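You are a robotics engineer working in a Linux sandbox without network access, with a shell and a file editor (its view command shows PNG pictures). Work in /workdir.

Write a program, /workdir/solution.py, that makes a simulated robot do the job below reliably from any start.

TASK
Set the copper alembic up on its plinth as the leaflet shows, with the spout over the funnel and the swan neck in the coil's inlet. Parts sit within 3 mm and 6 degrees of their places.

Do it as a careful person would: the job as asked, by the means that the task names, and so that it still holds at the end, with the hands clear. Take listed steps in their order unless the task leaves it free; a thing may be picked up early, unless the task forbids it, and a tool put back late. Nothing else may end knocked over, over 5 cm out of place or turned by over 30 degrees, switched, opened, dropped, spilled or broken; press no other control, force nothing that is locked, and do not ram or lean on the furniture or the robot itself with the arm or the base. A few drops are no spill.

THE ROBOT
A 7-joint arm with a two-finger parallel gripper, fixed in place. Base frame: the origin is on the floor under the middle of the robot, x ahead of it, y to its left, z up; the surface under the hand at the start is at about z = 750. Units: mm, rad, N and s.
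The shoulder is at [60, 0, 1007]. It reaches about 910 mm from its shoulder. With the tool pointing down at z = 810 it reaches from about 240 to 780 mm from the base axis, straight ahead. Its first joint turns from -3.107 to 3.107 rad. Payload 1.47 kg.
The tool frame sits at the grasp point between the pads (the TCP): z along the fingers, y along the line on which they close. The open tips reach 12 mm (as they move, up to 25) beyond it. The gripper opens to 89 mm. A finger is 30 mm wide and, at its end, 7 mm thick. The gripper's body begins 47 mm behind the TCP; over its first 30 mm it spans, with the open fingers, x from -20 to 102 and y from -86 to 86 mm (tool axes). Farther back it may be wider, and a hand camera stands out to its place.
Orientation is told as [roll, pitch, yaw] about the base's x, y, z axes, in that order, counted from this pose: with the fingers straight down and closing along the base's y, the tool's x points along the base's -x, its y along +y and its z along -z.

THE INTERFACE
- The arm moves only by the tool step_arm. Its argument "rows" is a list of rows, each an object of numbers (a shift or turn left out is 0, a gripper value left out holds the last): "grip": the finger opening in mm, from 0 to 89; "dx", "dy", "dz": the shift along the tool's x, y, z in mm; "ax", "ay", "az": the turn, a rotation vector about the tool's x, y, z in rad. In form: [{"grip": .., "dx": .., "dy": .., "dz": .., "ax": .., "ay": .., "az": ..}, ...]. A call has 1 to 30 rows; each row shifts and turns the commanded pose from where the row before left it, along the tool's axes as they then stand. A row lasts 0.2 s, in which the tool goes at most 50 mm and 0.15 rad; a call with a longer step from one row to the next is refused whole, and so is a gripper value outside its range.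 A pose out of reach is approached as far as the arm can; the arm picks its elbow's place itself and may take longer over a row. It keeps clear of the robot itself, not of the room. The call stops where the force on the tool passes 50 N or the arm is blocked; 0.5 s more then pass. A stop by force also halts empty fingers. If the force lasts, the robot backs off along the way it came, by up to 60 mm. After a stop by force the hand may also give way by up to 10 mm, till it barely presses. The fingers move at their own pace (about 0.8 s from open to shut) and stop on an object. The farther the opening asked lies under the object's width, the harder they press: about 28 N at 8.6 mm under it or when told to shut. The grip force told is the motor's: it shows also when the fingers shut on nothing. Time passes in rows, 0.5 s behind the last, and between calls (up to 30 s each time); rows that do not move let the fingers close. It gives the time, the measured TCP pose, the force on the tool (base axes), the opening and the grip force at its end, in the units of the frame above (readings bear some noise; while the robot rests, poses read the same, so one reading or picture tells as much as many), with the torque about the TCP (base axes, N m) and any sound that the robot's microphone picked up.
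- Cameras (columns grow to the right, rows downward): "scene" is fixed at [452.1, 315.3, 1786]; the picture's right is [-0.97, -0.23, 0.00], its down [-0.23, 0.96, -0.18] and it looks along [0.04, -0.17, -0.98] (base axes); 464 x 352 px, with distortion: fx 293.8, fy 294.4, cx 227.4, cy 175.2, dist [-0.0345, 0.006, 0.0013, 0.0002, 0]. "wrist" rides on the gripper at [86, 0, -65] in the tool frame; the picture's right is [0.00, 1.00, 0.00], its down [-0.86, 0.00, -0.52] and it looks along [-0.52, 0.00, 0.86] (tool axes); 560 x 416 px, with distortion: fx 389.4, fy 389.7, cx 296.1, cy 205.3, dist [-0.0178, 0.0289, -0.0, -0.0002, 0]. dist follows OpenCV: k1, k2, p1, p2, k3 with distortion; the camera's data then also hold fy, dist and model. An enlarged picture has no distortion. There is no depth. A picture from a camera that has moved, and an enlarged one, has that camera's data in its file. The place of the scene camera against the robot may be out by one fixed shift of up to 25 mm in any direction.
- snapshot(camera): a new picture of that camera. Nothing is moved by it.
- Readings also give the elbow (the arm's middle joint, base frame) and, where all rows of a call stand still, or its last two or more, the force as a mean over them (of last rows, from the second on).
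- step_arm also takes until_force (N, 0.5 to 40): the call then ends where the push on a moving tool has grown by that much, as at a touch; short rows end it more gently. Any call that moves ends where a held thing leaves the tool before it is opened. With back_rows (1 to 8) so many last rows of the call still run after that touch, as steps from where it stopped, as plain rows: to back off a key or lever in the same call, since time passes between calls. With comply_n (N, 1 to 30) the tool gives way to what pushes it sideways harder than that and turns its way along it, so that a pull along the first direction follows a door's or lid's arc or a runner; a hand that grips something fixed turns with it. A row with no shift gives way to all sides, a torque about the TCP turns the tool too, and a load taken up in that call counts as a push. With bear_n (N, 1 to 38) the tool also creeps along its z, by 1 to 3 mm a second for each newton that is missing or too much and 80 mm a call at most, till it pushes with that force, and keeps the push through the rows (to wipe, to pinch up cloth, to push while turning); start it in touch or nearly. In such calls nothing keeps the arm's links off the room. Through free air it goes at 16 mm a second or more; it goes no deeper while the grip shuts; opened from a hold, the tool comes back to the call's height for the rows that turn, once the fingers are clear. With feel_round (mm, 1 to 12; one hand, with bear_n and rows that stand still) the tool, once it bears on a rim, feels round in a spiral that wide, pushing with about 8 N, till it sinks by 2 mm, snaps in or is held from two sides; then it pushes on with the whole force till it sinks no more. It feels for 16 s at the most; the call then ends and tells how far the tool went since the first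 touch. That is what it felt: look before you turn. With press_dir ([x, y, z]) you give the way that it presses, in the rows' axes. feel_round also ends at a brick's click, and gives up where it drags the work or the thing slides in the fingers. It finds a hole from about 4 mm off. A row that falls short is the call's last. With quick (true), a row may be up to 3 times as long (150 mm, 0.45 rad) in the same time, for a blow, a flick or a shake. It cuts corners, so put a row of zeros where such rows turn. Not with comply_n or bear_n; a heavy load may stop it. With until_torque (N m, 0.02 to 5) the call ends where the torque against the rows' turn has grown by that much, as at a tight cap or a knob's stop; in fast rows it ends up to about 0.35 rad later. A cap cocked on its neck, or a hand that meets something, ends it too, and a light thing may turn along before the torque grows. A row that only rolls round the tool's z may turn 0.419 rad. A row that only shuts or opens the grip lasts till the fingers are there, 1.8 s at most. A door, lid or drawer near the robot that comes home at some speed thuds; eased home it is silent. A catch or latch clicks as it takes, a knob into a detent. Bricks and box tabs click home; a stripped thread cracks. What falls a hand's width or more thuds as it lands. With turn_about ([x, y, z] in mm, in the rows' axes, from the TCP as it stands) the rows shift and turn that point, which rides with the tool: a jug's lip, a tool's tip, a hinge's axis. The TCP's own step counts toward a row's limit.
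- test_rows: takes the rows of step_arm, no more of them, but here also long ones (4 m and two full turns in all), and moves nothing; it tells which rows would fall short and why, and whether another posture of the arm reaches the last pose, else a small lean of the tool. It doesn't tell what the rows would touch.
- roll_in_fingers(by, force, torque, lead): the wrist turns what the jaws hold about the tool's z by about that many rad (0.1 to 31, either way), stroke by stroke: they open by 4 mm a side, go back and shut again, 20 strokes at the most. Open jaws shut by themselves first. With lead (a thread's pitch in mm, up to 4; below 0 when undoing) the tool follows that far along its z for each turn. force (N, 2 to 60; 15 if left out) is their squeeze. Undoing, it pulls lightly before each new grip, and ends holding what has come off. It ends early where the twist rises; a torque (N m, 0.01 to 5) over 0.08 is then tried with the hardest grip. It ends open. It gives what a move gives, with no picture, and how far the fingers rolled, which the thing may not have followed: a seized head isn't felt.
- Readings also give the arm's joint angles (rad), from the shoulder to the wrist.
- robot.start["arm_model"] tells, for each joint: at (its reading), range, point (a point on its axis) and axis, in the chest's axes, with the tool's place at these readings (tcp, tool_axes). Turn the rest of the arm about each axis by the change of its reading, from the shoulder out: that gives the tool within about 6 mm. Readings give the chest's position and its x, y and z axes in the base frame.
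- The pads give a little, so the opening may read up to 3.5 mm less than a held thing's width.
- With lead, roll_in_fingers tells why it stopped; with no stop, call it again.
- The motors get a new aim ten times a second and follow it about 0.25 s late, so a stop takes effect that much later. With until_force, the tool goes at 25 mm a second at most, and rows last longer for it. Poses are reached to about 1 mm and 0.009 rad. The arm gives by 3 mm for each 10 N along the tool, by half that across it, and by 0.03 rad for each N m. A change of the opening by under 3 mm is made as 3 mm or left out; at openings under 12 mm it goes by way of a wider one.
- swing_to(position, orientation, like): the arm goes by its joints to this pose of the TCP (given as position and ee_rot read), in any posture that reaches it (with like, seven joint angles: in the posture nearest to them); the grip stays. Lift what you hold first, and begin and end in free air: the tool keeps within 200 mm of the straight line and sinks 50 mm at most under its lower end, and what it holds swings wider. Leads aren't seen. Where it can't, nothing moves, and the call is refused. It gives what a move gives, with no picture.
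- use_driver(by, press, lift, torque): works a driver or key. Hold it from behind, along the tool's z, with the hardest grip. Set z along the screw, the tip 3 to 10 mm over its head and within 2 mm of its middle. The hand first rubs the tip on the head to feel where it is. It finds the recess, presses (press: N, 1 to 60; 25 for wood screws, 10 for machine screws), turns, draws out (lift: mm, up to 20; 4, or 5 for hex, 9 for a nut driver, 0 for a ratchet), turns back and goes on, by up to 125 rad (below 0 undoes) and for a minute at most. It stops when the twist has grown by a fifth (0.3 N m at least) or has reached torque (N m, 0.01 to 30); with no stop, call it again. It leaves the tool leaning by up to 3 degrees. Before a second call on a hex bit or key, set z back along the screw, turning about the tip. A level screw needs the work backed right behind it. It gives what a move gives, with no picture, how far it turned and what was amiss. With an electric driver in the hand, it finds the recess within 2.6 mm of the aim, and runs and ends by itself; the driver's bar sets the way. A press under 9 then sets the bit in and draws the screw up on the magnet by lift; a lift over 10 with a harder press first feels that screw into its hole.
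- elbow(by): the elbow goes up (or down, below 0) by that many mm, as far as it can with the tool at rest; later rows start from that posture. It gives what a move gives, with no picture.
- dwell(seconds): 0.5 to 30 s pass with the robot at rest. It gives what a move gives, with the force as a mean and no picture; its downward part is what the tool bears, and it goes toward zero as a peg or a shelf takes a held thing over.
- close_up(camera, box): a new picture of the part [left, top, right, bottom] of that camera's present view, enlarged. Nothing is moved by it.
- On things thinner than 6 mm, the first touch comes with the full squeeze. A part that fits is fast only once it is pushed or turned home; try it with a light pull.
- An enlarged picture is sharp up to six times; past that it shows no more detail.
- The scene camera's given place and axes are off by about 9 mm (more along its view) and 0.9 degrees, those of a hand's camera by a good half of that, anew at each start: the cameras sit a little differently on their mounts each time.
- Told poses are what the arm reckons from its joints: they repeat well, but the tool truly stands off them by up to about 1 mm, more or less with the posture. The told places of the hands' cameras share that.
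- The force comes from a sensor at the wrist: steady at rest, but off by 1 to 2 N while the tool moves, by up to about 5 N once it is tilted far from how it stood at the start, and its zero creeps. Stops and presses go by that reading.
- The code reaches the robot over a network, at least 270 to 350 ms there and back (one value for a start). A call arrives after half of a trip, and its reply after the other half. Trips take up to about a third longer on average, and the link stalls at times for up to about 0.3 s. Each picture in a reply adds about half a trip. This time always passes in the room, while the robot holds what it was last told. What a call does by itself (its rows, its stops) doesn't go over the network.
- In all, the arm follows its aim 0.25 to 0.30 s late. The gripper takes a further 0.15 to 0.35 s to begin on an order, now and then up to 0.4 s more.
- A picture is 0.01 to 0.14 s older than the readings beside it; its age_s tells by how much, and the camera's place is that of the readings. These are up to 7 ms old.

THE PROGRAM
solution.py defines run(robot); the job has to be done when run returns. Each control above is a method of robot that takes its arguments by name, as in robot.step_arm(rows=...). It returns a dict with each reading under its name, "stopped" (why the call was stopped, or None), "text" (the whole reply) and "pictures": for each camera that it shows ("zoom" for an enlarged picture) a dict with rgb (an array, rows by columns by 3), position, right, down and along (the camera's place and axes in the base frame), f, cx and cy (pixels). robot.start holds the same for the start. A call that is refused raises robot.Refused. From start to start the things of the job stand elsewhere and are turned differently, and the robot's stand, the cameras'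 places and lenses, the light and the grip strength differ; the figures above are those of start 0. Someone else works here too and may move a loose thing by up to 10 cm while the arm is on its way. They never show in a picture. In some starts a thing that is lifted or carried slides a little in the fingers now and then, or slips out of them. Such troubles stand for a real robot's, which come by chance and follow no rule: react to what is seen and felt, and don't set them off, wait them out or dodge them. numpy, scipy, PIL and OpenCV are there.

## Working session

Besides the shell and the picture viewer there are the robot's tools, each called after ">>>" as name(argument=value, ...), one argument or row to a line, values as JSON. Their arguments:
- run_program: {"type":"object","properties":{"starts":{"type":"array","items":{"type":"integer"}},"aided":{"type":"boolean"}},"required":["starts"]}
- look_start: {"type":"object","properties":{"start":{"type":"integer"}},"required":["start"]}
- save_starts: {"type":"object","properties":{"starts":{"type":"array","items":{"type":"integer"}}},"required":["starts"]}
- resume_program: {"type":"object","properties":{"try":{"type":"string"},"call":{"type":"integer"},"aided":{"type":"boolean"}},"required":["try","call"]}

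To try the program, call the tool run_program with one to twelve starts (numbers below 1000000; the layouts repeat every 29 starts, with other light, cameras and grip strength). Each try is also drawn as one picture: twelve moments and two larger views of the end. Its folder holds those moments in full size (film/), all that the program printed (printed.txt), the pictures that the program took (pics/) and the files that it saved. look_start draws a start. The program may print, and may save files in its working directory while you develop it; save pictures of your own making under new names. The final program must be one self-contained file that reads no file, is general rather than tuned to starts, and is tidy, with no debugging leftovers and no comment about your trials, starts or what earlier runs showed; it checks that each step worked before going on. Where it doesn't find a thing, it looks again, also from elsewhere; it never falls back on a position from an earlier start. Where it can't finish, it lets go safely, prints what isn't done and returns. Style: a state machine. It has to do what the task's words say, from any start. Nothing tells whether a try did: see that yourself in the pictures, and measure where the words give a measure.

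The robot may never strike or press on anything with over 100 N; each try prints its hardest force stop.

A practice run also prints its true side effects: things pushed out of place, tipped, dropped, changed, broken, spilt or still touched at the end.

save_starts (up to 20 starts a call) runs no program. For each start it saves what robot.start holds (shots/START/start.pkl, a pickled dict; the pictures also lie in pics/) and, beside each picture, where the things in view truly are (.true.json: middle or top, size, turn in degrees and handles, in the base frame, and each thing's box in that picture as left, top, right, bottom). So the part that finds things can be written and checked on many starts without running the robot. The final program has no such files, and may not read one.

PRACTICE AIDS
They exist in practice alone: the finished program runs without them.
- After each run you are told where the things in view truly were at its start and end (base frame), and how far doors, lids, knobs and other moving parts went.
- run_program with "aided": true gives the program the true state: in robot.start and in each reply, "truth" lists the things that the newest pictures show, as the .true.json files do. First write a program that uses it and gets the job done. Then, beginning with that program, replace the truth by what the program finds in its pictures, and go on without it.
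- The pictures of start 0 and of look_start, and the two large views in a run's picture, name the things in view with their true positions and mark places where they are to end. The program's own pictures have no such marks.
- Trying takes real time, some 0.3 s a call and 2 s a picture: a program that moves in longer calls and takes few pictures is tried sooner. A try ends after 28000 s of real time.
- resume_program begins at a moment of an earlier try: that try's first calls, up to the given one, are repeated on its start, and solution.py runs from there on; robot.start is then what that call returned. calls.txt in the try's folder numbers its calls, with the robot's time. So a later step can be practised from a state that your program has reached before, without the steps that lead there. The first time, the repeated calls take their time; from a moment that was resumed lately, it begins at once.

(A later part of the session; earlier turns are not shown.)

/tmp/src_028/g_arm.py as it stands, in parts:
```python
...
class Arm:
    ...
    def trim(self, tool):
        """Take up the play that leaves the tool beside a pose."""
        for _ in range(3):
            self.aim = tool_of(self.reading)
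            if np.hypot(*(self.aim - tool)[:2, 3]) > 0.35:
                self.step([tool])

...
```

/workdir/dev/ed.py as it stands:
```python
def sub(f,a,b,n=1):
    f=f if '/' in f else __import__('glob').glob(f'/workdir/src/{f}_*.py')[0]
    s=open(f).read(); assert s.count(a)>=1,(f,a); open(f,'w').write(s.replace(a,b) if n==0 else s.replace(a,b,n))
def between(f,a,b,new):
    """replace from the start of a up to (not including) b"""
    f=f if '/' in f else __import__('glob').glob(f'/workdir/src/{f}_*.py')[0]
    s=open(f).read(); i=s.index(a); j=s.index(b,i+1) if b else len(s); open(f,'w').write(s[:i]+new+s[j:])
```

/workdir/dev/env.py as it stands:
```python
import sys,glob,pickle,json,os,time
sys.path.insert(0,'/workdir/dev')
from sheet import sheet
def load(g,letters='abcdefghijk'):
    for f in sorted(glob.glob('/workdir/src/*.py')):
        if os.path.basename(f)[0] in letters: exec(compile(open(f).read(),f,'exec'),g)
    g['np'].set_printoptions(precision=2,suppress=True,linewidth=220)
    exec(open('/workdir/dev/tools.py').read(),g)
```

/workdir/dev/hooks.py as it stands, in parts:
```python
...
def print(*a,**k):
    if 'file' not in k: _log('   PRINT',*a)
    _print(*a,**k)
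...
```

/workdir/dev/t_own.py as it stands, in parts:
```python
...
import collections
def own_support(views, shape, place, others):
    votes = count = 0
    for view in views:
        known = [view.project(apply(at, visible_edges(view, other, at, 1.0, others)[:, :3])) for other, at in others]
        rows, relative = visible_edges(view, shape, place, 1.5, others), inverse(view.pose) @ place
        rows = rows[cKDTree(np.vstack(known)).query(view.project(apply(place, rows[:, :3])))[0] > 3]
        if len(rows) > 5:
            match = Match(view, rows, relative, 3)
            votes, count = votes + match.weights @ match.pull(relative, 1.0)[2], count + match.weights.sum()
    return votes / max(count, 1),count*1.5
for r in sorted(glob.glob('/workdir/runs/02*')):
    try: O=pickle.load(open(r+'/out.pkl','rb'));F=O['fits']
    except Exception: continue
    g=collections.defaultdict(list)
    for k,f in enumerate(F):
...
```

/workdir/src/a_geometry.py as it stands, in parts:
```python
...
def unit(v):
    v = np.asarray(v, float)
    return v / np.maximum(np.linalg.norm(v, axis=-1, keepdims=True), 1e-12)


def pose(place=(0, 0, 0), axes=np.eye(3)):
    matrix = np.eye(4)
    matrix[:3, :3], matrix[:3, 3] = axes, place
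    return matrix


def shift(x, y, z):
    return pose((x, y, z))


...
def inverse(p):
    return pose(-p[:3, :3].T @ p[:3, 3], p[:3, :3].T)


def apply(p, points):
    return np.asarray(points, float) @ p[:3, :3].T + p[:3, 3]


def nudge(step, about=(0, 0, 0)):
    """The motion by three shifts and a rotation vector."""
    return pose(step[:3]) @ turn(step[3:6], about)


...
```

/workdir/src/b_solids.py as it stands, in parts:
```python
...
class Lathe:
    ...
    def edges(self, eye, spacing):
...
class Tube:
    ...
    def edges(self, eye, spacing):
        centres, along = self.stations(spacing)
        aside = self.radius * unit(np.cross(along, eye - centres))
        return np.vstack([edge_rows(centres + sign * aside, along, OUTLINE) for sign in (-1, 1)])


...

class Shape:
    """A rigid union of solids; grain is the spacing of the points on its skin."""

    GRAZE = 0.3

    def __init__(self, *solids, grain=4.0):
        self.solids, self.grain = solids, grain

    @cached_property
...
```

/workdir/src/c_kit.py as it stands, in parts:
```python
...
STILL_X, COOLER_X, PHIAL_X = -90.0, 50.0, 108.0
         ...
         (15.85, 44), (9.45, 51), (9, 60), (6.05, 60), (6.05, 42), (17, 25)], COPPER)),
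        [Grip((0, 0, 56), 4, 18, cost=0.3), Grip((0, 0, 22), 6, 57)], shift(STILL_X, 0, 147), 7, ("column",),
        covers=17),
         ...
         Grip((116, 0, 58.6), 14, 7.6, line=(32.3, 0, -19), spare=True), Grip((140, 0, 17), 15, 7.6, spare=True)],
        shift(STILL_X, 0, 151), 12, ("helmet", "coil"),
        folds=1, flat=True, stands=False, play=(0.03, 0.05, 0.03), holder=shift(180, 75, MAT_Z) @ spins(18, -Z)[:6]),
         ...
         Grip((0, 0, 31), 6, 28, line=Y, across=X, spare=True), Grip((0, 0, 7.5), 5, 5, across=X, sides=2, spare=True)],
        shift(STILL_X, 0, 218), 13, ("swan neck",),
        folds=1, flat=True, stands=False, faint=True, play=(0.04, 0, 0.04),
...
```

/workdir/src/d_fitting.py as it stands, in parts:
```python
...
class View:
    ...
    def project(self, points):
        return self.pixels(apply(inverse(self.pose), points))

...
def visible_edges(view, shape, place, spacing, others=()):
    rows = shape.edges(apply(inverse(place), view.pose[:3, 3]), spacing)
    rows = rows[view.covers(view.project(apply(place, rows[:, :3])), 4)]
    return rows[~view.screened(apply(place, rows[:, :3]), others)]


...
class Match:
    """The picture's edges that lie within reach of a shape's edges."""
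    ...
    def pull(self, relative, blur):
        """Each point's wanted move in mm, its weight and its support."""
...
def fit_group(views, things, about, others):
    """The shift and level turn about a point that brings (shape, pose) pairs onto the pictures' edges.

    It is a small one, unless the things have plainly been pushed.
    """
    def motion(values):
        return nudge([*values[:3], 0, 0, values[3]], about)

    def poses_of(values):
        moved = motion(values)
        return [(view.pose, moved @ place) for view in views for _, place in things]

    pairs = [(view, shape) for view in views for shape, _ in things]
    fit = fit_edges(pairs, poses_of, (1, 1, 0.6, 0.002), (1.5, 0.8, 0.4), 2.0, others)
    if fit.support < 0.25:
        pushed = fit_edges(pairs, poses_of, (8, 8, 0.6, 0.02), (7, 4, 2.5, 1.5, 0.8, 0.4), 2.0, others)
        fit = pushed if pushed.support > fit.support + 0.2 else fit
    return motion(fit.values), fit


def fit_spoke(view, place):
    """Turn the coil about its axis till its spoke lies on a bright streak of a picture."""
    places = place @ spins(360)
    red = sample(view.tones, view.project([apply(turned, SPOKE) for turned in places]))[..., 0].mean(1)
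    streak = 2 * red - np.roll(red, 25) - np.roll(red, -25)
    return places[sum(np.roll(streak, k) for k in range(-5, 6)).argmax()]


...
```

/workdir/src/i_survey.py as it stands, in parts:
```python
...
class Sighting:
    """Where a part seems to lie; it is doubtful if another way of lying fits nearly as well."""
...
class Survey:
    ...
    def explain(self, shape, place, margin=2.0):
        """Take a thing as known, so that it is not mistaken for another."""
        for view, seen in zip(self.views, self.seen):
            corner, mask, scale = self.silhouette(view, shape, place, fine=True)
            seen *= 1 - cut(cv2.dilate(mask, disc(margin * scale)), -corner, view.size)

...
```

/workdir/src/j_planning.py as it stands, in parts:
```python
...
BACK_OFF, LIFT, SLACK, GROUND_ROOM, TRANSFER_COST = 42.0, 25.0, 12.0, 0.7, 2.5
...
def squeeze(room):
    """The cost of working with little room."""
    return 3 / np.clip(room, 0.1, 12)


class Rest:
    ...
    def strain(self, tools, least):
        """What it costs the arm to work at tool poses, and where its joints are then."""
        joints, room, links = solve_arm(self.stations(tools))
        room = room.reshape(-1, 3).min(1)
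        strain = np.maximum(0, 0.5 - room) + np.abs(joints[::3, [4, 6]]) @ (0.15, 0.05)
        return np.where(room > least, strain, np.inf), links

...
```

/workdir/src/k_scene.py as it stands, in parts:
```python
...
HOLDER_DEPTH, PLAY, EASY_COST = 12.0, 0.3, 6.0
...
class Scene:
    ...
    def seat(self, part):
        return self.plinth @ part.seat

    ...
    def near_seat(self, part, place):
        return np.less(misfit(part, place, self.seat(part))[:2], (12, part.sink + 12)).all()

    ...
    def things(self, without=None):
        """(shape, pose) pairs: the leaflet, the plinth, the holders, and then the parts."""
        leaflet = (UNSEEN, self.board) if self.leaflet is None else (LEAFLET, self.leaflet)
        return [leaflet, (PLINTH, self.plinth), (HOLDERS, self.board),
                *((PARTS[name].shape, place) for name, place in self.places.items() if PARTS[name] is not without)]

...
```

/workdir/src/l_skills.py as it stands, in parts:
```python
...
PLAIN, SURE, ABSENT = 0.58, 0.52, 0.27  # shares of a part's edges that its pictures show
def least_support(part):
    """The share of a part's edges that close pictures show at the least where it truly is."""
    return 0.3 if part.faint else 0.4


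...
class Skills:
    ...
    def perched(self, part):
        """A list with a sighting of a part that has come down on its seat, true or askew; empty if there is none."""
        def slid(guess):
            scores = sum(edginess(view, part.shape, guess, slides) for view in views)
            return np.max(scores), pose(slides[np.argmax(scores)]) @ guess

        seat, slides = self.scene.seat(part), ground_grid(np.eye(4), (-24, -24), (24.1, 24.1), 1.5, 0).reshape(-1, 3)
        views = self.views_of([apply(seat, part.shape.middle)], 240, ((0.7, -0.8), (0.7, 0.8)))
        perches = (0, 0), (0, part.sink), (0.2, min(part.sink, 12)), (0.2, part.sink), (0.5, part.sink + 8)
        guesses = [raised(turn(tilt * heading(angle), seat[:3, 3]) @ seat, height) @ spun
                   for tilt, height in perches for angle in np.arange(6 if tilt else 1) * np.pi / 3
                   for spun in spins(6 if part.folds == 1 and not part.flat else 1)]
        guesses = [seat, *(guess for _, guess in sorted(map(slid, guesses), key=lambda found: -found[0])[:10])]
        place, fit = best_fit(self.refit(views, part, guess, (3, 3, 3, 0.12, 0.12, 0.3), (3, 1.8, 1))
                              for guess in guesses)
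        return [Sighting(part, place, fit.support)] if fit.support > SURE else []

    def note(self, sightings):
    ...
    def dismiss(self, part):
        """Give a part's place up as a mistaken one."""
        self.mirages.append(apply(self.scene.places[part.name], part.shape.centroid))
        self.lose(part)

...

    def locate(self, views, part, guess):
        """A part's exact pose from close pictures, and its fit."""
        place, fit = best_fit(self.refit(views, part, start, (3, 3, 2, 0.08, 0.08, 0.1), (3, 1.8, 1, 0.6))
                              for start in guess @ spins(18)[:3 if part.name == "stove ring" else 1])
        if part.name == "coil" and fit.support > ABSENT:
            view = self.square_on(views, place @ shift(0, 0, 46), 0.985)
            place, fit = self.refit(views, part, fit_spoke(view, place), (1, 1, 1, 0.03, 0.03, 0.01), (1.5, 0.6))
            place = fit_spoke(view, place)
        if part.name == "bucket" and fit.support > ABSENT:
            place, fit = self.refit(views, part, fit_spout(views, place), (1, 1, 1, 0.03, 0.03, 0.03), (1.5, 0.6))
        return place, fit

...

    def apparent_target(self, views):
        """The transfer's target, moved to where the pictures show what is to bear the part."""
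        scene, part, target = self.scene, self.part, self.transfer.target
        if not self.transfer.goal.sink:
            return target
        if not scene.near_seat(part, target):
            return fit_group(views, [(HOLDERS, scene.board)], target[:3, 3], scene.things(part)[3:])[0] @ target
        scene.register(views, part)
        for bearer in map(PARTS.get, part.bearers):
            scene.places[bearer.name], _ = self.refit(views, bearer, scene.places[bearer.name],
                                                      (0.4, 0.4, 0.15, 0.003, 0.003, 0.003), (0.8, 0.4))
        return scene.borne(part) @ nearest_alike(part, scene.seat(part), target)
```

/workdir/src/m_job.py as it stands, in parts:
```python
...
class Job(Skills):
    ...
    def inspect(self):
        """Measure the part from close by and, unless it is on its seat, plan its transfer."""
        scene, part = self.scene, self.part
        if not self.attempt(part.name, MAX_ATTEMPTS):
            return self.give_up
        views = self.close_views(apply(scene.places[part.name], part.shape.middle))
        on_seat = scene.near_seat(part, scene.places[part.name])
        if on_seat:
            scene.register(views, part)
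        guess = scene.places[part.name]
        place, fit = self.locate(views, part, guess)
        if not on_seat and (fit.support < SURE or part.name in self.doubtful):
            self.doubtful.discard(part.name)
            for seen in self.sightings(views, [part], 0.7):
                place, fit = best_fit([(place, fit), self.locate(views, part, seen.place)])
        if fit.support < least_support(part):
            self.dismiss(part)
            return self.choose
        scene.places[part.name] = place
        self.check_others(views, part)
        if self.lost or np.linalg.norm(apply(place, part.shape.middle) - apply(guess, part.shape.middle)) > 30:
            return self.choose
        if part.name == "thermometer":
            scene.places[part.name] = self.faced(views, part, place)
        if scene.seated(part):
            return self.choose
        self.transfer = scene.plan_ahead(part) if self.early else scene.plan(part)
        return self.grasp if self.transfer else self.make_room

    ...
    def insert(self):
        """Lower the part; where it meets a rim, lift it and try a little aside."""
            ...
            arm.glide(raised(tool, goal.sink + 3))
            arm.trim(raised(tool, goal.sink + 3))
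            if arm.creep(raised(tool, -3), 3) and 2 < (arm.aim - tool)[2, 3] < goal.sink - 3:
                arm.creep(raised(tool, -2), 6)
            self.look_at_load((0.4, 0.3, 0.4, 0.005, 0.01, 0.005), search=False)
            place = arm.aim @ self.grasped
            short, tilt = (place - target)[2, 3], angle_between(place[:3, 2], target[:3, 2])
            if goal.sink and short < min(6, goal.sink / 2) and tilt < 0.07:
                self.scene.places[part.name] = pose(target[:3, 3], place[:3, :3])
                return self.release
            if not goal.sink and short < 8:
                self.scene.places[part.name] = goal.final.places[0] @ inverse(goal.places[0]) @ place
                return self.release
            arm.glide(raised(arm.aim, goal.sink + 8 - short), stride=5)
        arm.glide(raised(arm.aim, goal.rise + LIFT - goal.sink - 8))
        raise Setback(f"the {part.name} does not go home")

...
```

```bash
cd /workdir; awk '/878.6 #449    PRINT/{p=1} p' runs/029_start1043/log.txt | grep -v "genexpr\|look_at_load" | cut -c1-190 | head -40; python dev/show.py 029_start1043 3 1.0 f201 f205 f255 v147 v148 v149; sed -n 445,452p runs/029_start1043/calls.txt | cut -c1-300
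```

```text
 878.6 #449    PRINT grasp: the hand met something at the thermometer
 878.6 #449 RECOVER thermometer
 881.3 #450    feel touched=False left[-0.52 -0.75  0.3 ] df[-0.8 -0.3 -2.1] 
 884.6 #451    feel touched=False left[-0.62 -0.55 -0.2 ] df[ 0.2  0.1 -0.1] 
 884.6 #451 INSPECT thermometer
 893.5 #457    found [147, 148] [('thermometer', 0.62, array([ 734.64, -117.37,  766.02]), '')]
 893.5 #457    fit258 faced           thermometer v[147, 148] sup 0.59 n  355 d[-0.01 -0.01 -0.06] r[0.01 0.16 0.34]
 893.5 #457    fit259 faced           thermometer v[147, 148] sup 0.49 n  518 d[ 0.02 -0.04  0.12] r[1.58 2.62 0.06]
 893.5 #457    ticks v147 0.4 cos -0.89
 893.5 #457    ticks v147 0.3 cos 0.91
 893.5 #457    plan cost 16.4 w28 lean 1>1 src[ 731.91 -140.37  765.64] tilt 91 dst[ 480.58 -207.31  765.94] tcp[ 0.   22.07 25.  ]
 893.5 #457    seen 
 893.5 #457 GRASP thermometer
 901.9 #460    fit260 grasp           thermometer v[149] sup 0.62 n  171 d[-0.25 -0.23  0.01] r[ 0.11 -0.01 -0.01]
 903.9 #461    feel touched=False left[ 1.14  0.12 -0.39] df[0.2 0.  0. ] 
 906.3 #462    feel touched=True left[ 0.84  0.84 12.91] df[ 0.  -0.1 -0.4] 
 906.3 #462    !! Setback('the hand met something at the thermometer') 
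 906.3 #462    PRINT grasp: the hand met something at the thermometer
 906.3 #462 RECOVER thermometer
 909.0 #463    feel touched=False left[-0.34  0.22  1.7 ] df[0.  0.  0.3] 
 912.2 #464    feel touched=False left[0.06 0.02 1.6 ] df[ 0.1 -0.2 -0.2] 
 912.2 #464 INSPECT thermometer
 921.3 #470    found [150, 151] [('thermometer', 0.63, array([ 734.56, -117.12,  765.92]), '')]
 921.3 #470    fit263 faced           thermometer v[150, 151] sup 0.59 n  356 d[ 0.02 -0.02 -0.06] r[ 0.16 -0.    0.25]
 921.3 #470    fit264 faced           thermometer v[150, 151] sup 0.49 n  518 d[ 0.06 -0.05  0.17] r[1.53 2.52 0.  ]
 921.3 #470    ticks v150 0.4 cos -0.89
 921.3 #470    ticks v150 0.4 cos 0.90
 921.3 #470    plan cost 16.4 w28 lean 0>0 src[ 731.94 -140.21  765.32] tilt 90 dst[ 480.57 -207.38  765.82] tcp[ 0.   22.07 25.  ]
 921.3 #470    seen 
 921.3 #470 GRASP thermometer
 930.1 #473    fit265 grasp           thermometer v[152] sup 0.62 n  171 d[-0.04 -0.28  0.01] r[ 0.09 -0.01 -0.06]
 932.1 #474    feel touched=False left[ 0.49 -0.57  0.87] df[0.  0.3 0. ] 
 934.6 #475    feel touched=False left[ 0.49 -0.22  1.77] df[-0.2  0.1  2.7] 
 936.3 #476    grip 0 gap 28.1 force 28.7 f[-0.4 -0.1  3.3] dz -0.3 q[-0.19  0.97  0.04  1.09 -0.04  1.08 -1.59]
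 938.4 #478 CARRY thermometer
 944.6 #479 INSERT thermometer
 955.0 #487    feel touched=True left[0.02 0.45 3.12] df[-0.3  0.2  0.2] 
 955.0 #488 RELEASE thermometer
 957.1 #489    grip 40.0 gap 39.6 force 0.0 f[ 0.6 -0.3 -0.2] dz 0.0 q[-0.15  0.38 -0.29  2.13  0.16  0.68 -0.45]
 959.6 #490 CHECK thermometer
445 870.4 s step_arm
446 874.4 s swing_to
447 874.7 s snapshot
448 876.4 s step_arm
449 878.6 s step_arm
450 881.3 s step_arm
451 884.6 s step_arm
452 887.4 s swing_to
```

View /workdir/view/a.png

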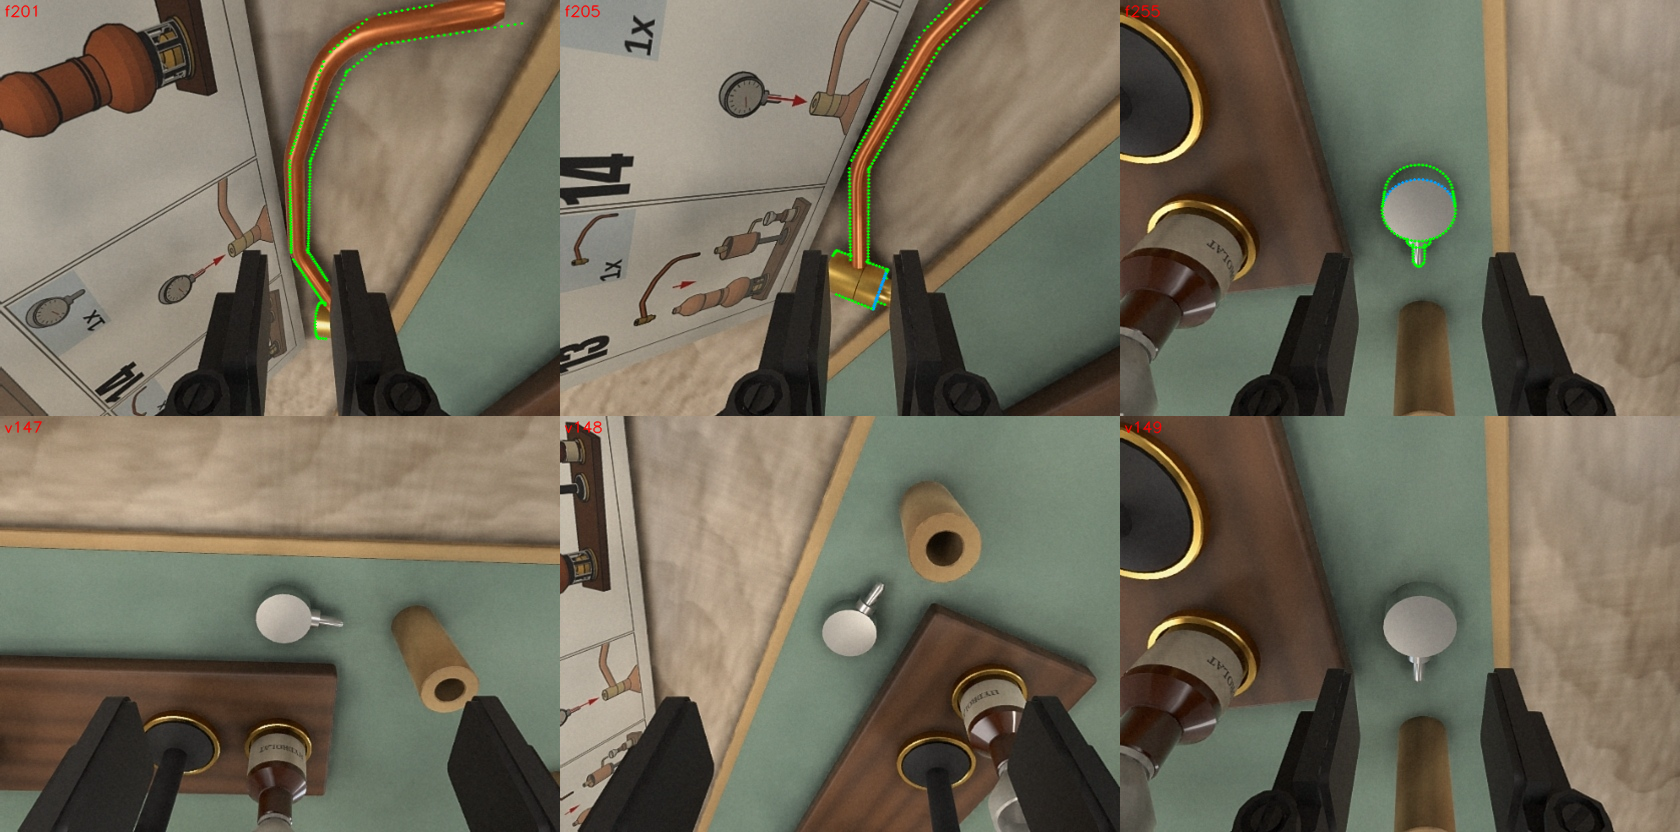

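```bash
cd /workdir; cat src/j_planning.py src/f_space.py
```

```text
# ------------------------------------------------------------ planning grasps

BACK_OFF, LIFT, SLACK, GROUND_ROOM, TRANSFER_COST = 42.0, 25.0, 12.0, 0.7, 2.5
PAD_DEPTHS, PAD_ASIDES = (0, 2.7, 6, 9, 13, 18), (0, -6, 6, -11, 11)


def blindness(part, tool, width):
    """How little the hand's camera would show of the worst slide of a part between the pads."""
    eye = apply(tool, CAMERA[:3, 3])
    rows = part.shape.edges(eye, 3.0)
    points = apply(inverse(tool), rows[:, :3])
    sight = apply(inverse(CAMERA), points)
    shown = (np.abs(sight[:, :2]) < sight[:, 2:] * (0.65, 0.5)).all(1) & ~hand(width).hides(points, CAMERA[:3, 3])
    across = unit(np.cross(rows[:, 3:6], rows[:, :3] - eye)) @ tool[:3, :3]
    slopes = np.c_[across[:, [0, 2]], np.cross(points, across)[:, 1] / part.shape.radius]
    if any(part.play):
        rolls = np.cross(unit(part.grips[0].line), rows[:, :3] - part.grips[0].middle) @ tool[:3, :3]
        slopes = np.c_[slopes, (rolls * across).sum(1) / (4 * part.shape.radius)]
    edge_on = part.flat * max(0, 1 - abs(eye[1]) / 40)
    return 0.3 / (0.3 + np.linalg.eigvalsh(slopes[shown].T @ slopes[shown])[0]) + 0.6 * edge_on


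class Holds:
    """Ways to hold a part: tool poses in its frame, with their widths and costs.

    Holds that differ only by a small shift are of one kind.
    """

    def __init__(self, part, ways, least_room=2.0):
        self.part, self.least_room, self.sure = part, least_room, set()
        self.tools, self.widths, self.costs, kinds = map(np.array, zip(*sorted(ways, key=lambda way: way[2])))
        _, self.typical, self.kinds = np.unique(kinds, axis=0, return_index=True, return_inverse=True)

    def confirm(self, k):
        """Reckon a hold's cost with the part's whole shape; tell whether that was done before."""
        if k in self.sure:
            return True
        self.sure.add(k)
        points, width = apply(inverse(self.tools[k]), self.part.shape.fine_skin), self.widths[k]
        if not hand(width + 1.5).room(points) or any(hand(width + SLACK).room(points + back * Z) < 3.5
                                                     for back in (0, 12, 24, 36)):
            self.costs[k] = np.inf
        else:
            self.costs[k] += blindness(self.part, self.tools[k], width)
        return False


@cache
def all_holds(name, spare):
    """A part's holds; those with a long line of contact in the middle of the pads cost least."""
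    part, ways = PARTS[name], []
    for number, grip in enumerate(grip for grip in part.grips if spare or not grip.spare):
        line, across, tip = unit(grip.line), unit(grip.across), fingertip(grip.width)
        contact = grip.middle + np.outer(np.linspace(-grip.half, grip.half, 41), line)
        square = pose(grip.middle, np.c_[np.cross(line, across), across, -line])
        turns = spins(grip.sides, line, grip.middle)[:ROUND // part.folds]
        for (k, lean), depth, aside in itertools.product(enumerate(spins(36, Y)), PAD_DEPTHS, PAD_ASIDES):
            tool = square @ lean @ shift(aside, 0, depth - tip)
            x, _, z = apply(inverse(tool), contact).T
            length = 2 * grip.half * np.mean((np.abs(x) < 13.5) & (z < tip - 1.5) & (z > tip - 30))
            if length > 3:
                cost = grip.cost + 5 / min(length, 16) + 0.015 * abs(aside) + 0.01 * abs(depth - 9)
                ways += [(spun, grip.width, cost + 0.4 * (1 + spun[2, 2]), (number, k, m))
                         for m, spun in enumerate(turns @ tool)]
    return Holds(part, ways)


def squeeze(room):
    """The cost of working with little room."""
    return 3 / np.clip(room, 0.1, 12)


class Rest:
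    """A pose at which a part rests, and what each hold costs there: a guess at first, till it is confirmed.

    The part fits sink mm deep into what bears it, and is free rise mm above its rest.
    From an unsteady rest it sinks into a final one when it is let go.
    """

    def __init__(self, holds, place, space, sink=0.0, rise=0.0, final=None):
        self.holds, self.sink, self.rise, self.final = holds, sink, rise, final or self
        self.places, self.sure, self.wide = holds.part.alike(place), set(), space
        tools = self.places @ holds.tools[holds.typical, None]
        strains, which = np.full(tools.shape[:2], np.inf), tools[..., 2, 2] < 0.1
        strains[which] = self.strain(tools[which], -0.1)[0]
        lowest = np.array([(hand(width + SLACK).corners @ spun[:, 2, :3].T).min(0)
                           for width, spun in zip(holds.widths[holds.typical], tools)])
        skin = apply(place, holds.part.shape.skin)
        ground = (skin[:, 2] - space.above_ground(skin)).min()
        room = holds.tools[:, :, 3] @ self.places[:, 2].T + lowest[holds.kinds] - ground
        self.costs = np.where(room > GROUND_ROOM, strains[holds.kinds] + squeeze(room), np.inf)
        self.best, self.risk = self.costs.min(1), 1.5 * np.linalg.norm(turn_between(place, self.final.places[0]))

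    @cached_property
    def space(self):
        return self.wide.around(apply(self.places[0], self.holds.part.grips[0].middle))

    def stations(self, tool):
        """The tool at the part, backed off from it, and with the part lifted."""
        return np.stack([tool, tool @ shift(0, 0, -BACK_OFF), raised(tool, self.rise + LIFT)], -3)

    def strain(self, tools, least):
        """What it costs the arm to work at tool poses, and where its joints are then."""
        joints, room, links = solve_arm(self.stations(tools))
        room = room.reshape(-1, 3).min(1)
        strain = np.maximum(0, 0.5 - room) + np.abs(joints[::3, [4, 6]]) @ (0.15, 0.05)
        return np.where(room > least, strain, np.inf), links

    def spun(self, k):
        """Of the poses that are all the same to the part, the best for a hold."""
        return self.places[self.costs[k].argmin()]

    def cost(self, tool, width):
        """What a tool pose costs, with all that stands round it."""
        there, back, up = self.stations(tool)
        least, space, room = self.holds.least_room, self.space, np.inf
        for station, gap, spare in ((there, width + SLACK, 0), (there, width, 0), (back, width + SLACK, 4),
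                                    (up, width, 2), ((there + back) / 2, width + SLACK, 0)):
            room = min(room, space.hand_room(station, gap) - spare)
            if room <= least:
                return np.inf
        strain, links = self.strain(tool, 0.03)
        room = min(room, min(map(space.arm_room, links)) - 5)
        ground = space.above_ground(apply(there, np.r_[hand(width).corners[:8], hand(width + SLACK).corners])).min()
        return strain[0] + squeeze(min(room, ground)) if room > least and ground > GROUND_ROOM else np.inf

    def confirm(self, k):
        """Reckon a hold's cost with all that stands round it; tell whether that was done before."""
        at = k, self.costs[k].argmin()
        if at in self.sure:
            return True
        self.sure.add(at)
        self.costs[at] = self.cost(self.spun(k) @ self.holds.tools[k], self.holds.widths[k])
        self.best[k] = self.costs[k].min()
        return False


@dataclass
class Transfer:
    """The first move of a plan: a hold, the part's pose before and after, and the whole plan's cost."""
    hold: np.ndarray
    width: float
    source: np.ndarray
    lift: float
    target: np.ndarray
    goal: Rest
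    cost: float


def first_transfer(rests, direct=True):
    """The first step of the best way to bring a part from the first rest to the second, by way of any others."""
    holds = rests[0].holds

    def through(a, b):
        return TRANSFER_COST + holds.costs + rests[a].final.best + rests[b].best + rests[b].risk

    def measure(a, b):
        while True:
            costs = through(a, b)
            k = costs.argmin()
            if costs[k] == np.inf or (holds.confirm(k) and rests[a].final.confirm(k) and rests[b].confirm(k)):
                chosen[a, b] = k
                return costs[k]

    chosen, nodes = {}, range(len(rests))
    lengths = np.array([[through(a, b).min() for b in nodes] for a in nodes])
    if not direct:
        lengths[0, 1] = np.inf
    way = shortest_way(lengths, measure)
    if not way:
        return None
    k, goal = chosen[way[0]], rests[way[0][1]]
    source = rests[0].places[0]
    spin = inverse(source) @ rests[0].spun(k)
    return Transfer(spin @ holds.tools[k], holds.widths[k], source, rests[0].rise + LIFT,
                    goal.spun(k) @ inverse(spin), goal, sum(lengths[pair] for pair in way))


def cheapest(rests):
    """The rest at which a part is best put down with its only hold, or None."""
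    while rests:
        rest = min(rests, key=lambda option: option.best[0] + option.risk)
        if rest.best[0] == np.inf:
            return None
        if rest.confirm(0):
            return rest
# ------------------------------------------------------- room and free routes

TRAVEL_ROOM, LEAST_ROOM = 22.0, 7.0
WELL_INSIDE = (-335, -150, -np.inf), (330, np.inf, np.inf)


def sweep(start, end):
    """Tool poses along a straight line between two sets of joint angles."""
    count = 2 + int(np.abs(end - start) @ (70, 70, 50, 50, 25, 25, 10))
    return [tool_at(joints) for joints in np.linspace(start, end, count)]


def strides(poses, shift_unit, turn_unit):
    """The way along a chain of poses, counted in shifts or turns, whichever is more."""
    poses = np.array(poses)
    shifts = np.linalg.norm(np.diff(poses[:, :3, 3], axis=0), axis=1)
    turns = np.linalg.norm(np.diff(poses[:, :3, :3], axis=0), axis=(1, 2)) / np.sqrt(2)
    return np.r_[0, np.cumsum(np.maximum(shifts / shift_unit, turns / turn_unit) + 1e-9)]


def within(points, centre, radius):
    away = points - centre
    return points[np.einsum("ij,ij->i", away, away) < radius ** 2]


class Space:
    """The room that the table, the bench beside it, the board and the given (shape, pose) pairs leave."""

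    def __init__(self, board, things):
        self.board, self.things = board, [*things, (BENCH, board)]
        self.rim = apply(board, BOARD.edges(1000 * Z, 2.5)[:, :3])
        self.cloud = np.vstack([self.rim, *(apply(place, shape.skin) for shape, place in self.things)])
        self.tall = self.cloud[self.cloud[:, 2] > board[2, 3] + 15][::5]

    def around(self, centre):
        """The same room, known more finely close to a point and not at all beyond the hand's span."""
        local = copy.copy(self)
        fine = np.vstack([self.rim, *(apply(place, shape.fine_skin) for shape, place in self.things)])
        local.cloud = np.r_[within(fine, centre, 55), within(self.cloud, centre, 120),
                            within(self.cloud[::3], centre, 280)]
        return local

    def above_ground(self, points):
        local = apply(inverse(self.board), points)
        return np.minimum(BOARD.distance(local), local[..., 2] - TABLE_Z)

    def inward(self, points):
        """The shortest level shifts that bring points well inside the table's edges."""
        local = apply(inverse(self.board), points)
        return (np.clip(local, *WELL_INSIDE) - local) @ self.board[:3, :3].T

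    def over_plinth(self, points):
        """Whether what falls from points may land on the plinth or on what stands there."""
        return (np.abs(apply(inverse(self.board), points)[..., :2]) < (190, 100)).all(-1)

    def hazard(self, points):
        """How much harm a load would come to if it fell from points."""
        return np.linalg.norm(self.inward(points), axis=-1) / 12 + 2 * self.over_plinth(points)

    def hand_room(self, tool, gap):
        return hand(gap).room(apply(inverse(tool), self.cloud))

    def line_room(self, start, end):
        share = np.clip((self.tall - start) @ (end - start) / ((end - start) @ (end - start)), 0, 1)
        return np.linalg.norm(self.tall - start - share[:, None] * (end - start), axis=1).min(initial=200)

    def arm_room(self, links):
        return min(self.above_ground(links).min(), *map(self.line_room, links, links[1:])) - ARM_RADIUS

    def load_room(self, shape, place):
        points = within(self.cloud, apply(place, shape.middle), shape.radius + 50)
        return min(shape.distance(apply(inverse(place), points)).min(initial=50),
                   self.above_ground(apply(place, shape.skin)).min())

    def room(self, tool, gap, load=None, links=None):
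        """The least clearance of the robot and its load, a (shape, pose in the tool's frame) pair."""
        return min(self.hand_room(tool, gap), self.above_ground(apply(tool, hand(gap).corners)).min(),
                   self.arm_room(solve_arm(tool)[2][0] if links is None else links),
                   self.load_room(load[0], tool @ load[1]) if load else np.inf)

    def lift(self, tool, gap, load, height):
        """Tool poses that lift a load and, as far as there is room, draw it in from the table's edge."""
        foot, top = raised(tool, height - 20), raised(tool, height)
        inward = self.inward(apply(tool @ load[1], load[0].middle))
        least = min(LEAST_ROOM, self.room(foot, gap, load) - 1)
        for share, more, angle in itertools.product((1, 0.6), (0, 25), (0, -0.45, 0.45, -0.8, 0.8)):
            end = pose(share / np.cos(angle) * apply(turn(angle * Z), inward) + more * Z) @ top
            if solve_arm(end)[1][0] > 0.03 and all(self.room(blend(foot, end, at), gap, load) > least + 5 * at
                                                   for at in np.linspace(0.1, 1, 10)):
                return [tool, foot, end]
        return [tool, top]

    def route(self, posture, goal, gap, load=None):
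        """A short and roomy chain of joint sweeps to a tool pose, low if a load rides along; empty if there is none."""
        ends = [(tool[:3, 3], self.room(tool, gap, load) - 2) for tool in (tool_at(posture), goal)]

        def length(a, b):
            leg = legs[a, b] = sweep(stops[a], stops[b])
            way, links, at, lack = strides(leg, 1, 1 / 170), solve_arm(leg)[2], 0, 0
            while at < way[-1]:
                k = np.searchsorted(way, at)
                need = min(TRAVEL_ROOM, *(room + 0.25 * np.linalg.norm(leg[k][:3, 3] - end) for end, room in ends))
                room = self.room(leg[k], gap, load, links[k])
                if room < min(need, LEAST_ROOM):
                    return np.inf
                lack = max(lack, need - room)
                at += max(room - 0.5 * need, 0.5 * LEAST_ROOM)
            hazard = self.hazard([apply(tool @ load[1], load[0].middle) for tool in leg]).mean() if load else 0
            return lengths[a, b] + 100 * lack + hazard * way[-1]

        stops, legs = waypoints(posture, goal), {}
        places = np.array([tool_at(joints)[:3, 3] for joints in stops])
        lengths = (40 + np.linalg.norm(places - places[:, None], axis=-1)
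                   + (110 if load else 50) * np.linalg.norm(stops - stops[:, None], axis=-1))
        if load:
            heights = np.maximum(0, places[:, 2] - self.board[2, 3] - 50)
            lengths *= 1 + (heights + heights[:, None]) / 200
        return [legs[pair] for pair in shortest_way(lengths, length)]


def shortest_way(lengths, measure):
    """The pairs of nodes on the shortest way from node 0 to node 1; none if there is no way.

    lengths holds lower bounds, and measure(a, b) gives a true length.
    """
    measured = set()
    while True:
        before, chain = dijkstra(lengths, indices=0, return_predecessors=True)[1], [1]
        while chain[0] > 0:
            chain.insert(0, before[chain[0]])
        pairs = list(itertools.pairwise(chain)) if chain[0] == 0 else []
        doubtful = [pair for pair in pairs if pair not in measured]
        if not doubtful:
            return pairs
        measured.add(doubtful[0])
        lengths[doubtful[0]] = measure(*doubtful[0])


def waypoints(posture, goal):
    """A posture, the joint angles of a goal, and then those of raised, lowered and drawn-in poses round the two."""
    start = tool_at(posture)
    ends = solve_arm([start, goal])[0]
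    between = tool_at(ends.mean(0))
    stops = [posture, ends[1]]
    for tool, pulls in ((start, (0, 120)), (goal, (0, 120)), (between, (0, 200))):
        inward = -unit(tool[:3, 3] * (1, 1, 0))
        low = min(start[2, 3], goal[2, 3]) - tool[2, 3]
        lifts = [*np.arange(low + 15, -50, 70), 0, 45, 110, 200, 330]
        for lift, pull in itertools.product(lifts, pulls):
            joints, room, _ = solve_arm([pose(lift * Z + (pull + more) * inward) @ tool for more in range(0, 200, 25)])
            if (lift or pull) and room.max() > 0:
                stops.append(joints[np.argmax(room > 0)])
    return np.array(stops)
```

```bash
cd /workdir; cat src/e_robot.py; grep -c "met something" runs/02[3-9]*/log.txt | grep -v ":0"; grep -c "not in the fingers" runs/02[3-9]*/log.txt | grep -v ":0"
```

```text
# ------------------------------------------------------- the hand and the arm

OPEN = 89.0
TOOL_AT_REST = np.diag([-1.0, 1.0, -1.0])
CAMERA = pose((86, 0, -65), np.array([[0, 1, 0], -unit((0.856, 0, 0.517)), unit((-0.517, 0, 0.856))]).T)
SHOULDER = np.array([60.0, 0.0, 1007.0])
UPPER_ARM, FOREARM, WRIST = (52.5, 293.0), (-77.5, 342.5), (76.0, 246.8)
ARM_RADIUS = 62.0


def fingertip(gap):
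    """How far the tips stand beyond the TCP; the fingers swing on 55 mm links."""
    return np.sqrt(55 ** 2 - (gap / 2 - 9) ** 2) - 30


class Hand:
    """The gripper and its camera at one opening, as blocks in the tool's frame."""

    def __init__(self, gap):
        tip, pad = fingertip(gap), gap / 2
        self.blocks = np.array([
            [(-15, pad, tip - 38), (15, pad + 7, tip)],
            [(-15, pad + 4, tip - 38), (15, pad + 13, tip - 19)],
            [(-18, pad + 3, tip - 58), (18, pad + 24, tip - 34)],
            [(-19, pad - 8, -80), (19, pad + 41, tip - 50)],
            [(-21, -52, -80), (21, 52, -47)],
            [(-50, -55, -160), (45, 55, -77)],
            [(66, -22, -100), (108, 22, -46)],
            [(30, -14, -150), (95, 14, -70)]], np.float32)
        grown = self.blocks + np.outer(np.arange(len(self.blocks)) > 2, (-3, 3))[..., None]
        corners = grown[:, list(itertools.product((0, 1), repeat=3)), np.arange(3)].reshape(-1, 3)
        self.corners = np.r_[corners, corners * (1, -1, 1)]
        self.fingers = np.r_[self.blocks[:4], self.blocks[:4, ::-1] * (1, -1, 1)]
        self.fingers = np.stack([self.fingers.min(1) - 1.0, self.fingers.max(1) + 1.0])

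    def hides(self, points, eye):
        """Which points lie behind the fingers, seen from the eye."""
        crossings = (self.fingers[:, :, None] - eye) / (points - eye + 1e-9)
        return (crossings.min(0).max(-1) < np.minimum(crossings.max(0).min(-1), 1)).any(0)

    def room(self, points):
        """The distance to the nearest of some points, up to 40 mm."""
        x, y, z = points.T
        near = (z > -200) & (z < 65) & (x > -90) & (x < 150) & (np.abs(y) < 125)
        points = np.array([x[near], np.abs(y[near]), z[near]], np.float32)[:, None]
        out = np.maximum(self.blocks[:, 0].T[..., None] - points, points - self.blocks[:, 1].T[..., None])
        return float(np.sqrt((np.maximum(out, 0) ** 2).sum(0).min(initial=1600)))


@cache
def hand(gap):
    return Hand(gap)


def solve_arm(tools):
    """Joint angles with the elbow up for tool poses, the room left to the limits, and the arm's joints."""
    tools = np.asarray(tools).reshape(-1, 4, 4)
    along, place = tools[:, :3, 2], tools[:, :3, 3] - SHOULDER
    upper, fore = np.hypot(*UPPER_ARM), np.hypot(*FOREARM)
    forearm = unit(unit(place * (1, 1, 0)) - 0.3 * Z)
    for _ in range(25):
        hinge = unit(np.cross(forearm, along))
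        inward = np.cross(hinge, along)
        wrist = place - WRIST[1] * along + WRIST[0] * inward
        span, outward = np.linalg.norm(wrist, axis=1), unit(wrist * (1, 1, 0))
        bend = np.arccos(np.clip((span ** 2 - upper ** 2 - fore ** 2) / (2 * upper * fore), -1, 1))
        lean = np.arccos(wrist[:, 2] / span) - np.arctan2(fore * np.sin(bend), upper + fore * np.cos(bend))
        pitch = lean + bend - np.arctan2(*FOREARM)
        before = forearm
        forearm = unit(0.3 * forearm + np.sin(pitch)[:, None] * outward + np.cos(pitch)[:, None] * Z)
    level = np.cross(Z, outward)
    shoulder = lean - np.arctan2(*UPPER_ARM)

    def dot(a, b):
        return (a * b).sum(1)

    joints = np.c_[np.arctan2(outward[:, 1], outward[:, 0]), shoulder, 0 * span, pitch - shoulder,
                   np.arctan2(-dot(hinge, np.cross(level, forearm)), dot(hinge, level)),
                   np.arccos(np.clip(dot(forearm, along), -1, 1)),
                   np.arctan2(-dot(tools[:, :3, 0], hinge), -dot(tools[:, :3, 0], inward))]
    room = np.min([(upper + fore - 6 - span) / 60, 3.0 - joints[:, 3], 1.9 - np.abs(joints[:, 4]),
                   joints[:, 5] - 0.3, 2.8 - joints[:, 5], 2.85 - np.abs(joints[:, 6]),
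                   (np.hypot(*wrist[:, :2].T) - 130) / 100, 1 - 200 * np.linalg.norm(forearm - before, axis=1)],
                  axis=0)
    elbow = upper * (np.sin(lean)[:, None] * outward + np.cos(lean)[:, None] * Z)
    return joints, room, SHOULDER + np.stack([elbow, wrist, place - WRIST[1] * along, place - 170 * along], 1)


def tool_at(joints):
    """The tool's pose at joint angles."""
    swivel, shoulder, swerve, elbow, roll, pitch, twist = joints
    upper_arm = turn(swivel * Z) @ turn(shoulder * Y) @ turn(swerve * Z) @ shift(UPPER_ARM[0], 0, UPPER_ARM[1])
    forearm = turn(elbow * Y) @ shift(FOREARM[0], 0, FOREARM[1]) @ turn(roll * Z)
    wrist = turn(pitch * Y) @ shift(-WRIST[0], 0, WRIST[1]) @ turn((twist + np.pi) * Z)
    return pose(SHOULDER) @ upper_arm @ forearm @ wrist


def tool_of(reading):
    return pose(reading["position"], Rotation.from_euler("xyz", reading["ee_rot"]).as_matrix() @ TOOL_AT_REST)


def rows_along(poses):
    """The step_arm rows that lead through a chain of tool poses."""
    rows = []
    for a, b in itertools.pairwise(poses):
        step = inverse(a) @ b
        numbers = np.r_[step[:3, 3], turn_between(np.eye(4), step)]
        rows.append(dict(zip(("dx", "dy", "dz", "ax", "ay", "az"), map(float, numbers))))
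    return rows
runs/024_start231/log.txt:2
runs/029_start1043/log.txt:4
runs/023_start230/log.txt:2
runs/027_start1016/log.txt:2
runs/027_start1023/log.txt:6
runs/029_start1043/log.txt:2
```

```bash
cd /workdir; cp -r src /tmp/src_029; python - <<'E'
import sys; sys.path.insert(0,'dev')
from ed import *
sub('d','''    """The shift and level turn about a point that brings (shape, pose) pairs onto the pictures' edges.''','''    """The level shift and turn about a point that brings (shape, pose) pairs onto the pictures' edges.''')
sub('d','return nudge([*values[:3], 0, 0, values[3]], about)','return nudge([*values[:2], 0, 0, 0, values[2]], about)')
sub('d','(1, 1, 0.6, 0.002)','(1, 1, 0.002)')
sub('d','(8, 8, 0.6, 0.02)','(8, 8, 0.02)')
sub('d','''def fit_spoke(view, place):''','''def own_support(views, shape, place, others):
    """The share of a shape's edges that pictures show, leaving out those that the other things would explain."""
    votes = count = 0
    for view in views:
        known = [view.project(apply(at, visible_edges(view, other, at, 1.0, others)[:, :3])) for other, at in others]
        rows, relative = visible_edges(view, shape, place, 1.5, others), inverse(view.pose) @ place
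        rows = rows[cKDTree(np.vstack(known)).query(view.project(apply(place, rows[:, :3])))[0] > 3]
        if len(rows) > 5:
            match = Match(view, rows, relative, 3)
            votes, count = votes + match.weights @ match.pull(relative, 1)[2], count + match.weights.sum()
    return votes / max(count, 1)


def fit_spoke(view, place):''')
sub('c','shift(STILL_X, 0, 147), 7, ("column",)','shift(STILL_X, 0, 146), 8, ("column",)')
sub('c','shift(STILL_X, 0, 151), 12, ("helmet", "coil")','shift(STILL_X, 0, 150), 13, ("helmet", "coil")')
sub('c','shift(STILL_X, 0, 218), 13','shift(STILL_X, 0, 217), 13')
sub('l','''        return [Sighting(part, place, fit.support)] if fit.support > SURE else []
''','''        support = min(fit.support / least_support(part), self.stands_out(views, part, place) / SURE)
        return [Sighting(part, place, fit.support)] if support > 1 else []
''')
E
grep -n "class Sighting" -A14 src/i_survey.py; python - <<'E'
import re
s=open('/workdir/src/b_solids.py').read()
i=s.index('class Shape'); print(s[i:])
E
```

```text
20:class Sighting:
21-    """Where a part seems to lie; it is doubtful if another way of lying fits nearly as well."""
22-    part: Part
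23-    place: np.ndarray
24-    score: float
25-    doubtful: bool = False
26-
27-    @cached_property
28-    def middle(self):
29-        return apply(self.place, self.part.shape.centroid)
30-
31-
32-def tints_of(view):
33-    logs = np.log(cv2.GaussianBlur(view.rgb, (0, 0), 0.8).astype(np.float32) + 6)
34-    return np.stack([logs[..., 1], logs[..., 0] - logs[..., 1], logs[..., 1] - logs[..., 2]], -1)
class Shape:
    """A rigid union of solids; grain is the spacing of the points on its skin."""

    GRAZE = 0.3

    def __init__(self, *solids, grain=4.0):
        self.solids, self.grain = solids, grain

    @cached_property
    def skin(self):
        return np.vstack([solid.skin(self.grain) for solid in self.solids])

    @cached_property
    def fine_skin(self):
        return np.vstack([solid.skin(0.6 * self.grain) for solid in self.solids])

    @cached_property
    def middle(self):
        return (self.skin.min(0) + self.skin.max(0)) / 2

    @cached_property
    def centroid(self):
        return self.skin.mean(0)

    @cached_property
    def radius(self):
        return np.linalg.norm(self.skin - self.middle, axis=1).max()

    def distance(self, points):
        return np.min([solid.distance(points) for solid in self.solids], axis=0)

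    def hides(self, points, eye):
        """Which points lie behind the shape, seen from the eye; a ray that only grazes it passes."""
        rays = unit(eye - points)
        nearest = np.einsum("ij,ij->i", self.middle - points, rays)
        chord = (self.radius - self.GRAZE) ** 2 - ((self.middle - points) ** 2).sum(1) + nearest ** 2
        chord = np.sqrt(np.maximum(chord, 0))
        at = np.maximum(nearest - chord, 0.6)
        end = np.minimum(nearest + chord, np.linalg.norm(eye - points, axis=1))
        hidden, live = np.zeros(len(points), bool), np.flatnonzero(at < end)
        ahead = 0.9 * np.arange(6)
        while len(live):
            gap = self.distance(points[live, None] + (at[live, None] + ahead)[..., None] * rays[live, None])
            hidden[live] = (gap < -self.GRAZE).any(1)
            at[live] += ahead[-1] + np.maximum(0.9, 0.7 * (gap[:, -1] + self.GRAZE))
            live = live[~hidden[live] & (at[live] < end[live])]
        return hidden

    def edges(self, eye, spacing):
        rows = np.vstack([solid.edges(eye, spacing) for solid in self.solids])
        rows = rows[rows[:, 6] > 0]
        rows = rows[self.distance(rows[:, :3]) > -0.4]
        return rows[~self.hides(rows[:, :3], eye)]
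```

```bash
cd /workdir; python - <<'E'
import sys; sys.path.insert(0,'dev')
from ed import *
sub('l','''        support = min(fit.support / least_support(part), self.stands_out(views, part, place) / SURE)
        return [Sighting(part, place, fit.support)] if support > 1 else []
''','''        shown = fit.support > least_support(part) and self.stands_out(views, part, place) > SURE
        return [Sighting(part, place, fit.support)] if shown else []
''')
sub('l','''    def locate(self, views, part, guess):''','''    def stands_out(self, views, part, place):
        """How well pictures show a part by edges that are not those of the things round it."""
        return own_support(views, part.shape, place, self.scene.things(part)[1:])

    def locate(self, views, part, guess):''')
sub('m','''        if fit.support < least_support(part):
            self.dismiss(part)''','''        if fit.support < least_support(part) or on_seat and self.stands_out(views, part, place) < ABSENT:
            self.dismiss(part)''')
sub('m','''                self.scene.places[part.name] = pose(target[:3, 3], place[:3, :3])
                return self.release
''','''                self.scene.places[part.name] = pose(target[:3, 3] + self.centre(place), place[:3, :3])
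                return self.release
''')
sub('l','''    def apparent_target(self, views):''','''    def centre(self, place):
        """Slide a part that has gone home towards its true seat, so that the plays do not add up; give the shift."""
        if not self.scene.near_seat(self.part, place):
            return np.zeros(3)
        away = (self.scene.seat(self.part) - place)[:3, 3] * (1, 1, 0)
        slide = unit(away) * np.clip(np.linalg.norm(away) - PLAY, 0, 1.2)
        self.arm.trim(pose(slide) @ self.arm.aim)
        return slide

    def apparent_target(self, views):''')
sub('j','''        return strain[0] + squeeze(min(room, ground)) if room > least and ground > GROUND_ROOM else np.inf''',
'''        if room <= least or ground <= GROUND_ROOM:
            return np.inf
        return strain[0] + squeeze(ground) + squeeze(room) - squeeze(np.inf)''')
E
grep -n "def unit" -A4 src/a_geometry.py; cat dev/t_plan.py
```

```text
30:def unit(v):
31-    v = np.asarray(v, float)
32-    return v / np.maximum(np.linalg.norm(v, axis=-1, keepdims=True), 1e-12)
33-
34-
import sys; sys.path.insert(0,'/workdir/dev')
from env import *; load(globals(),'abcdefghijk')
L=pickle.load(open('dev/layouts.pkl','rb'))
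def lean(t): return int(round(np.degrees(angle_between(t[:3,2],-Z))))
for k in [int(a) for a in sys.argv[1:]] or L:
    board,places=L[k];line=[];t0=time.time()
    S=Scene(board,board);S.places=dict(places);S.leaflet=board@shift(150,200,TABLE_Z)
    worry={}
    for part in S.to_do():
        t=S.when_due(part).plan(part)
        c=np.inf if t is None else t.cost
        if c>EASY_COST: worry[part.name]=c
    line.append(f"[{time.time()-t0:.0f}s "+str({n[:4]:round(float(c),1) for n,c in worry.items()})+']')
    for it in range(25):
        if not S.to_do(): break
        t=None
        for n,c in list(worry.items()):
            if PARTS[n] is S.to_do()[0]: del worry[n];continue
            e=S.plan_ahead(PARTS[n])
            if e: del worry[n]
            if e and e.cost<c-.7: t=e;part=PARTS[n];line.append('EARLY');break
        if t is None: part=S.to_do()[0];t=S.plan(part)
        n=part.name
        if t is None: line.append(f"{n[:4]} NONE");S.places[n]=S.seat(part);continue
        S.places[n]=t.goal.final.places[0]@inverse(t.goal.places[0])@t.target
        if t.cost>4.4 or not S.seated(part) or n=='thermometer': line.append(f"{n[:4]} {t.cost:.1f} w{t.width:.0f} {lean(t.source@t.hold)}>{lean(t.target@t.hold)}"+('' if S.seated(part) else ' holder' if t.goal.sink else ' mat'))
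    print(k,round(board[0,3]),f"{time.time()-t0:.0f}s",'|'.join(line),flush=True)
```

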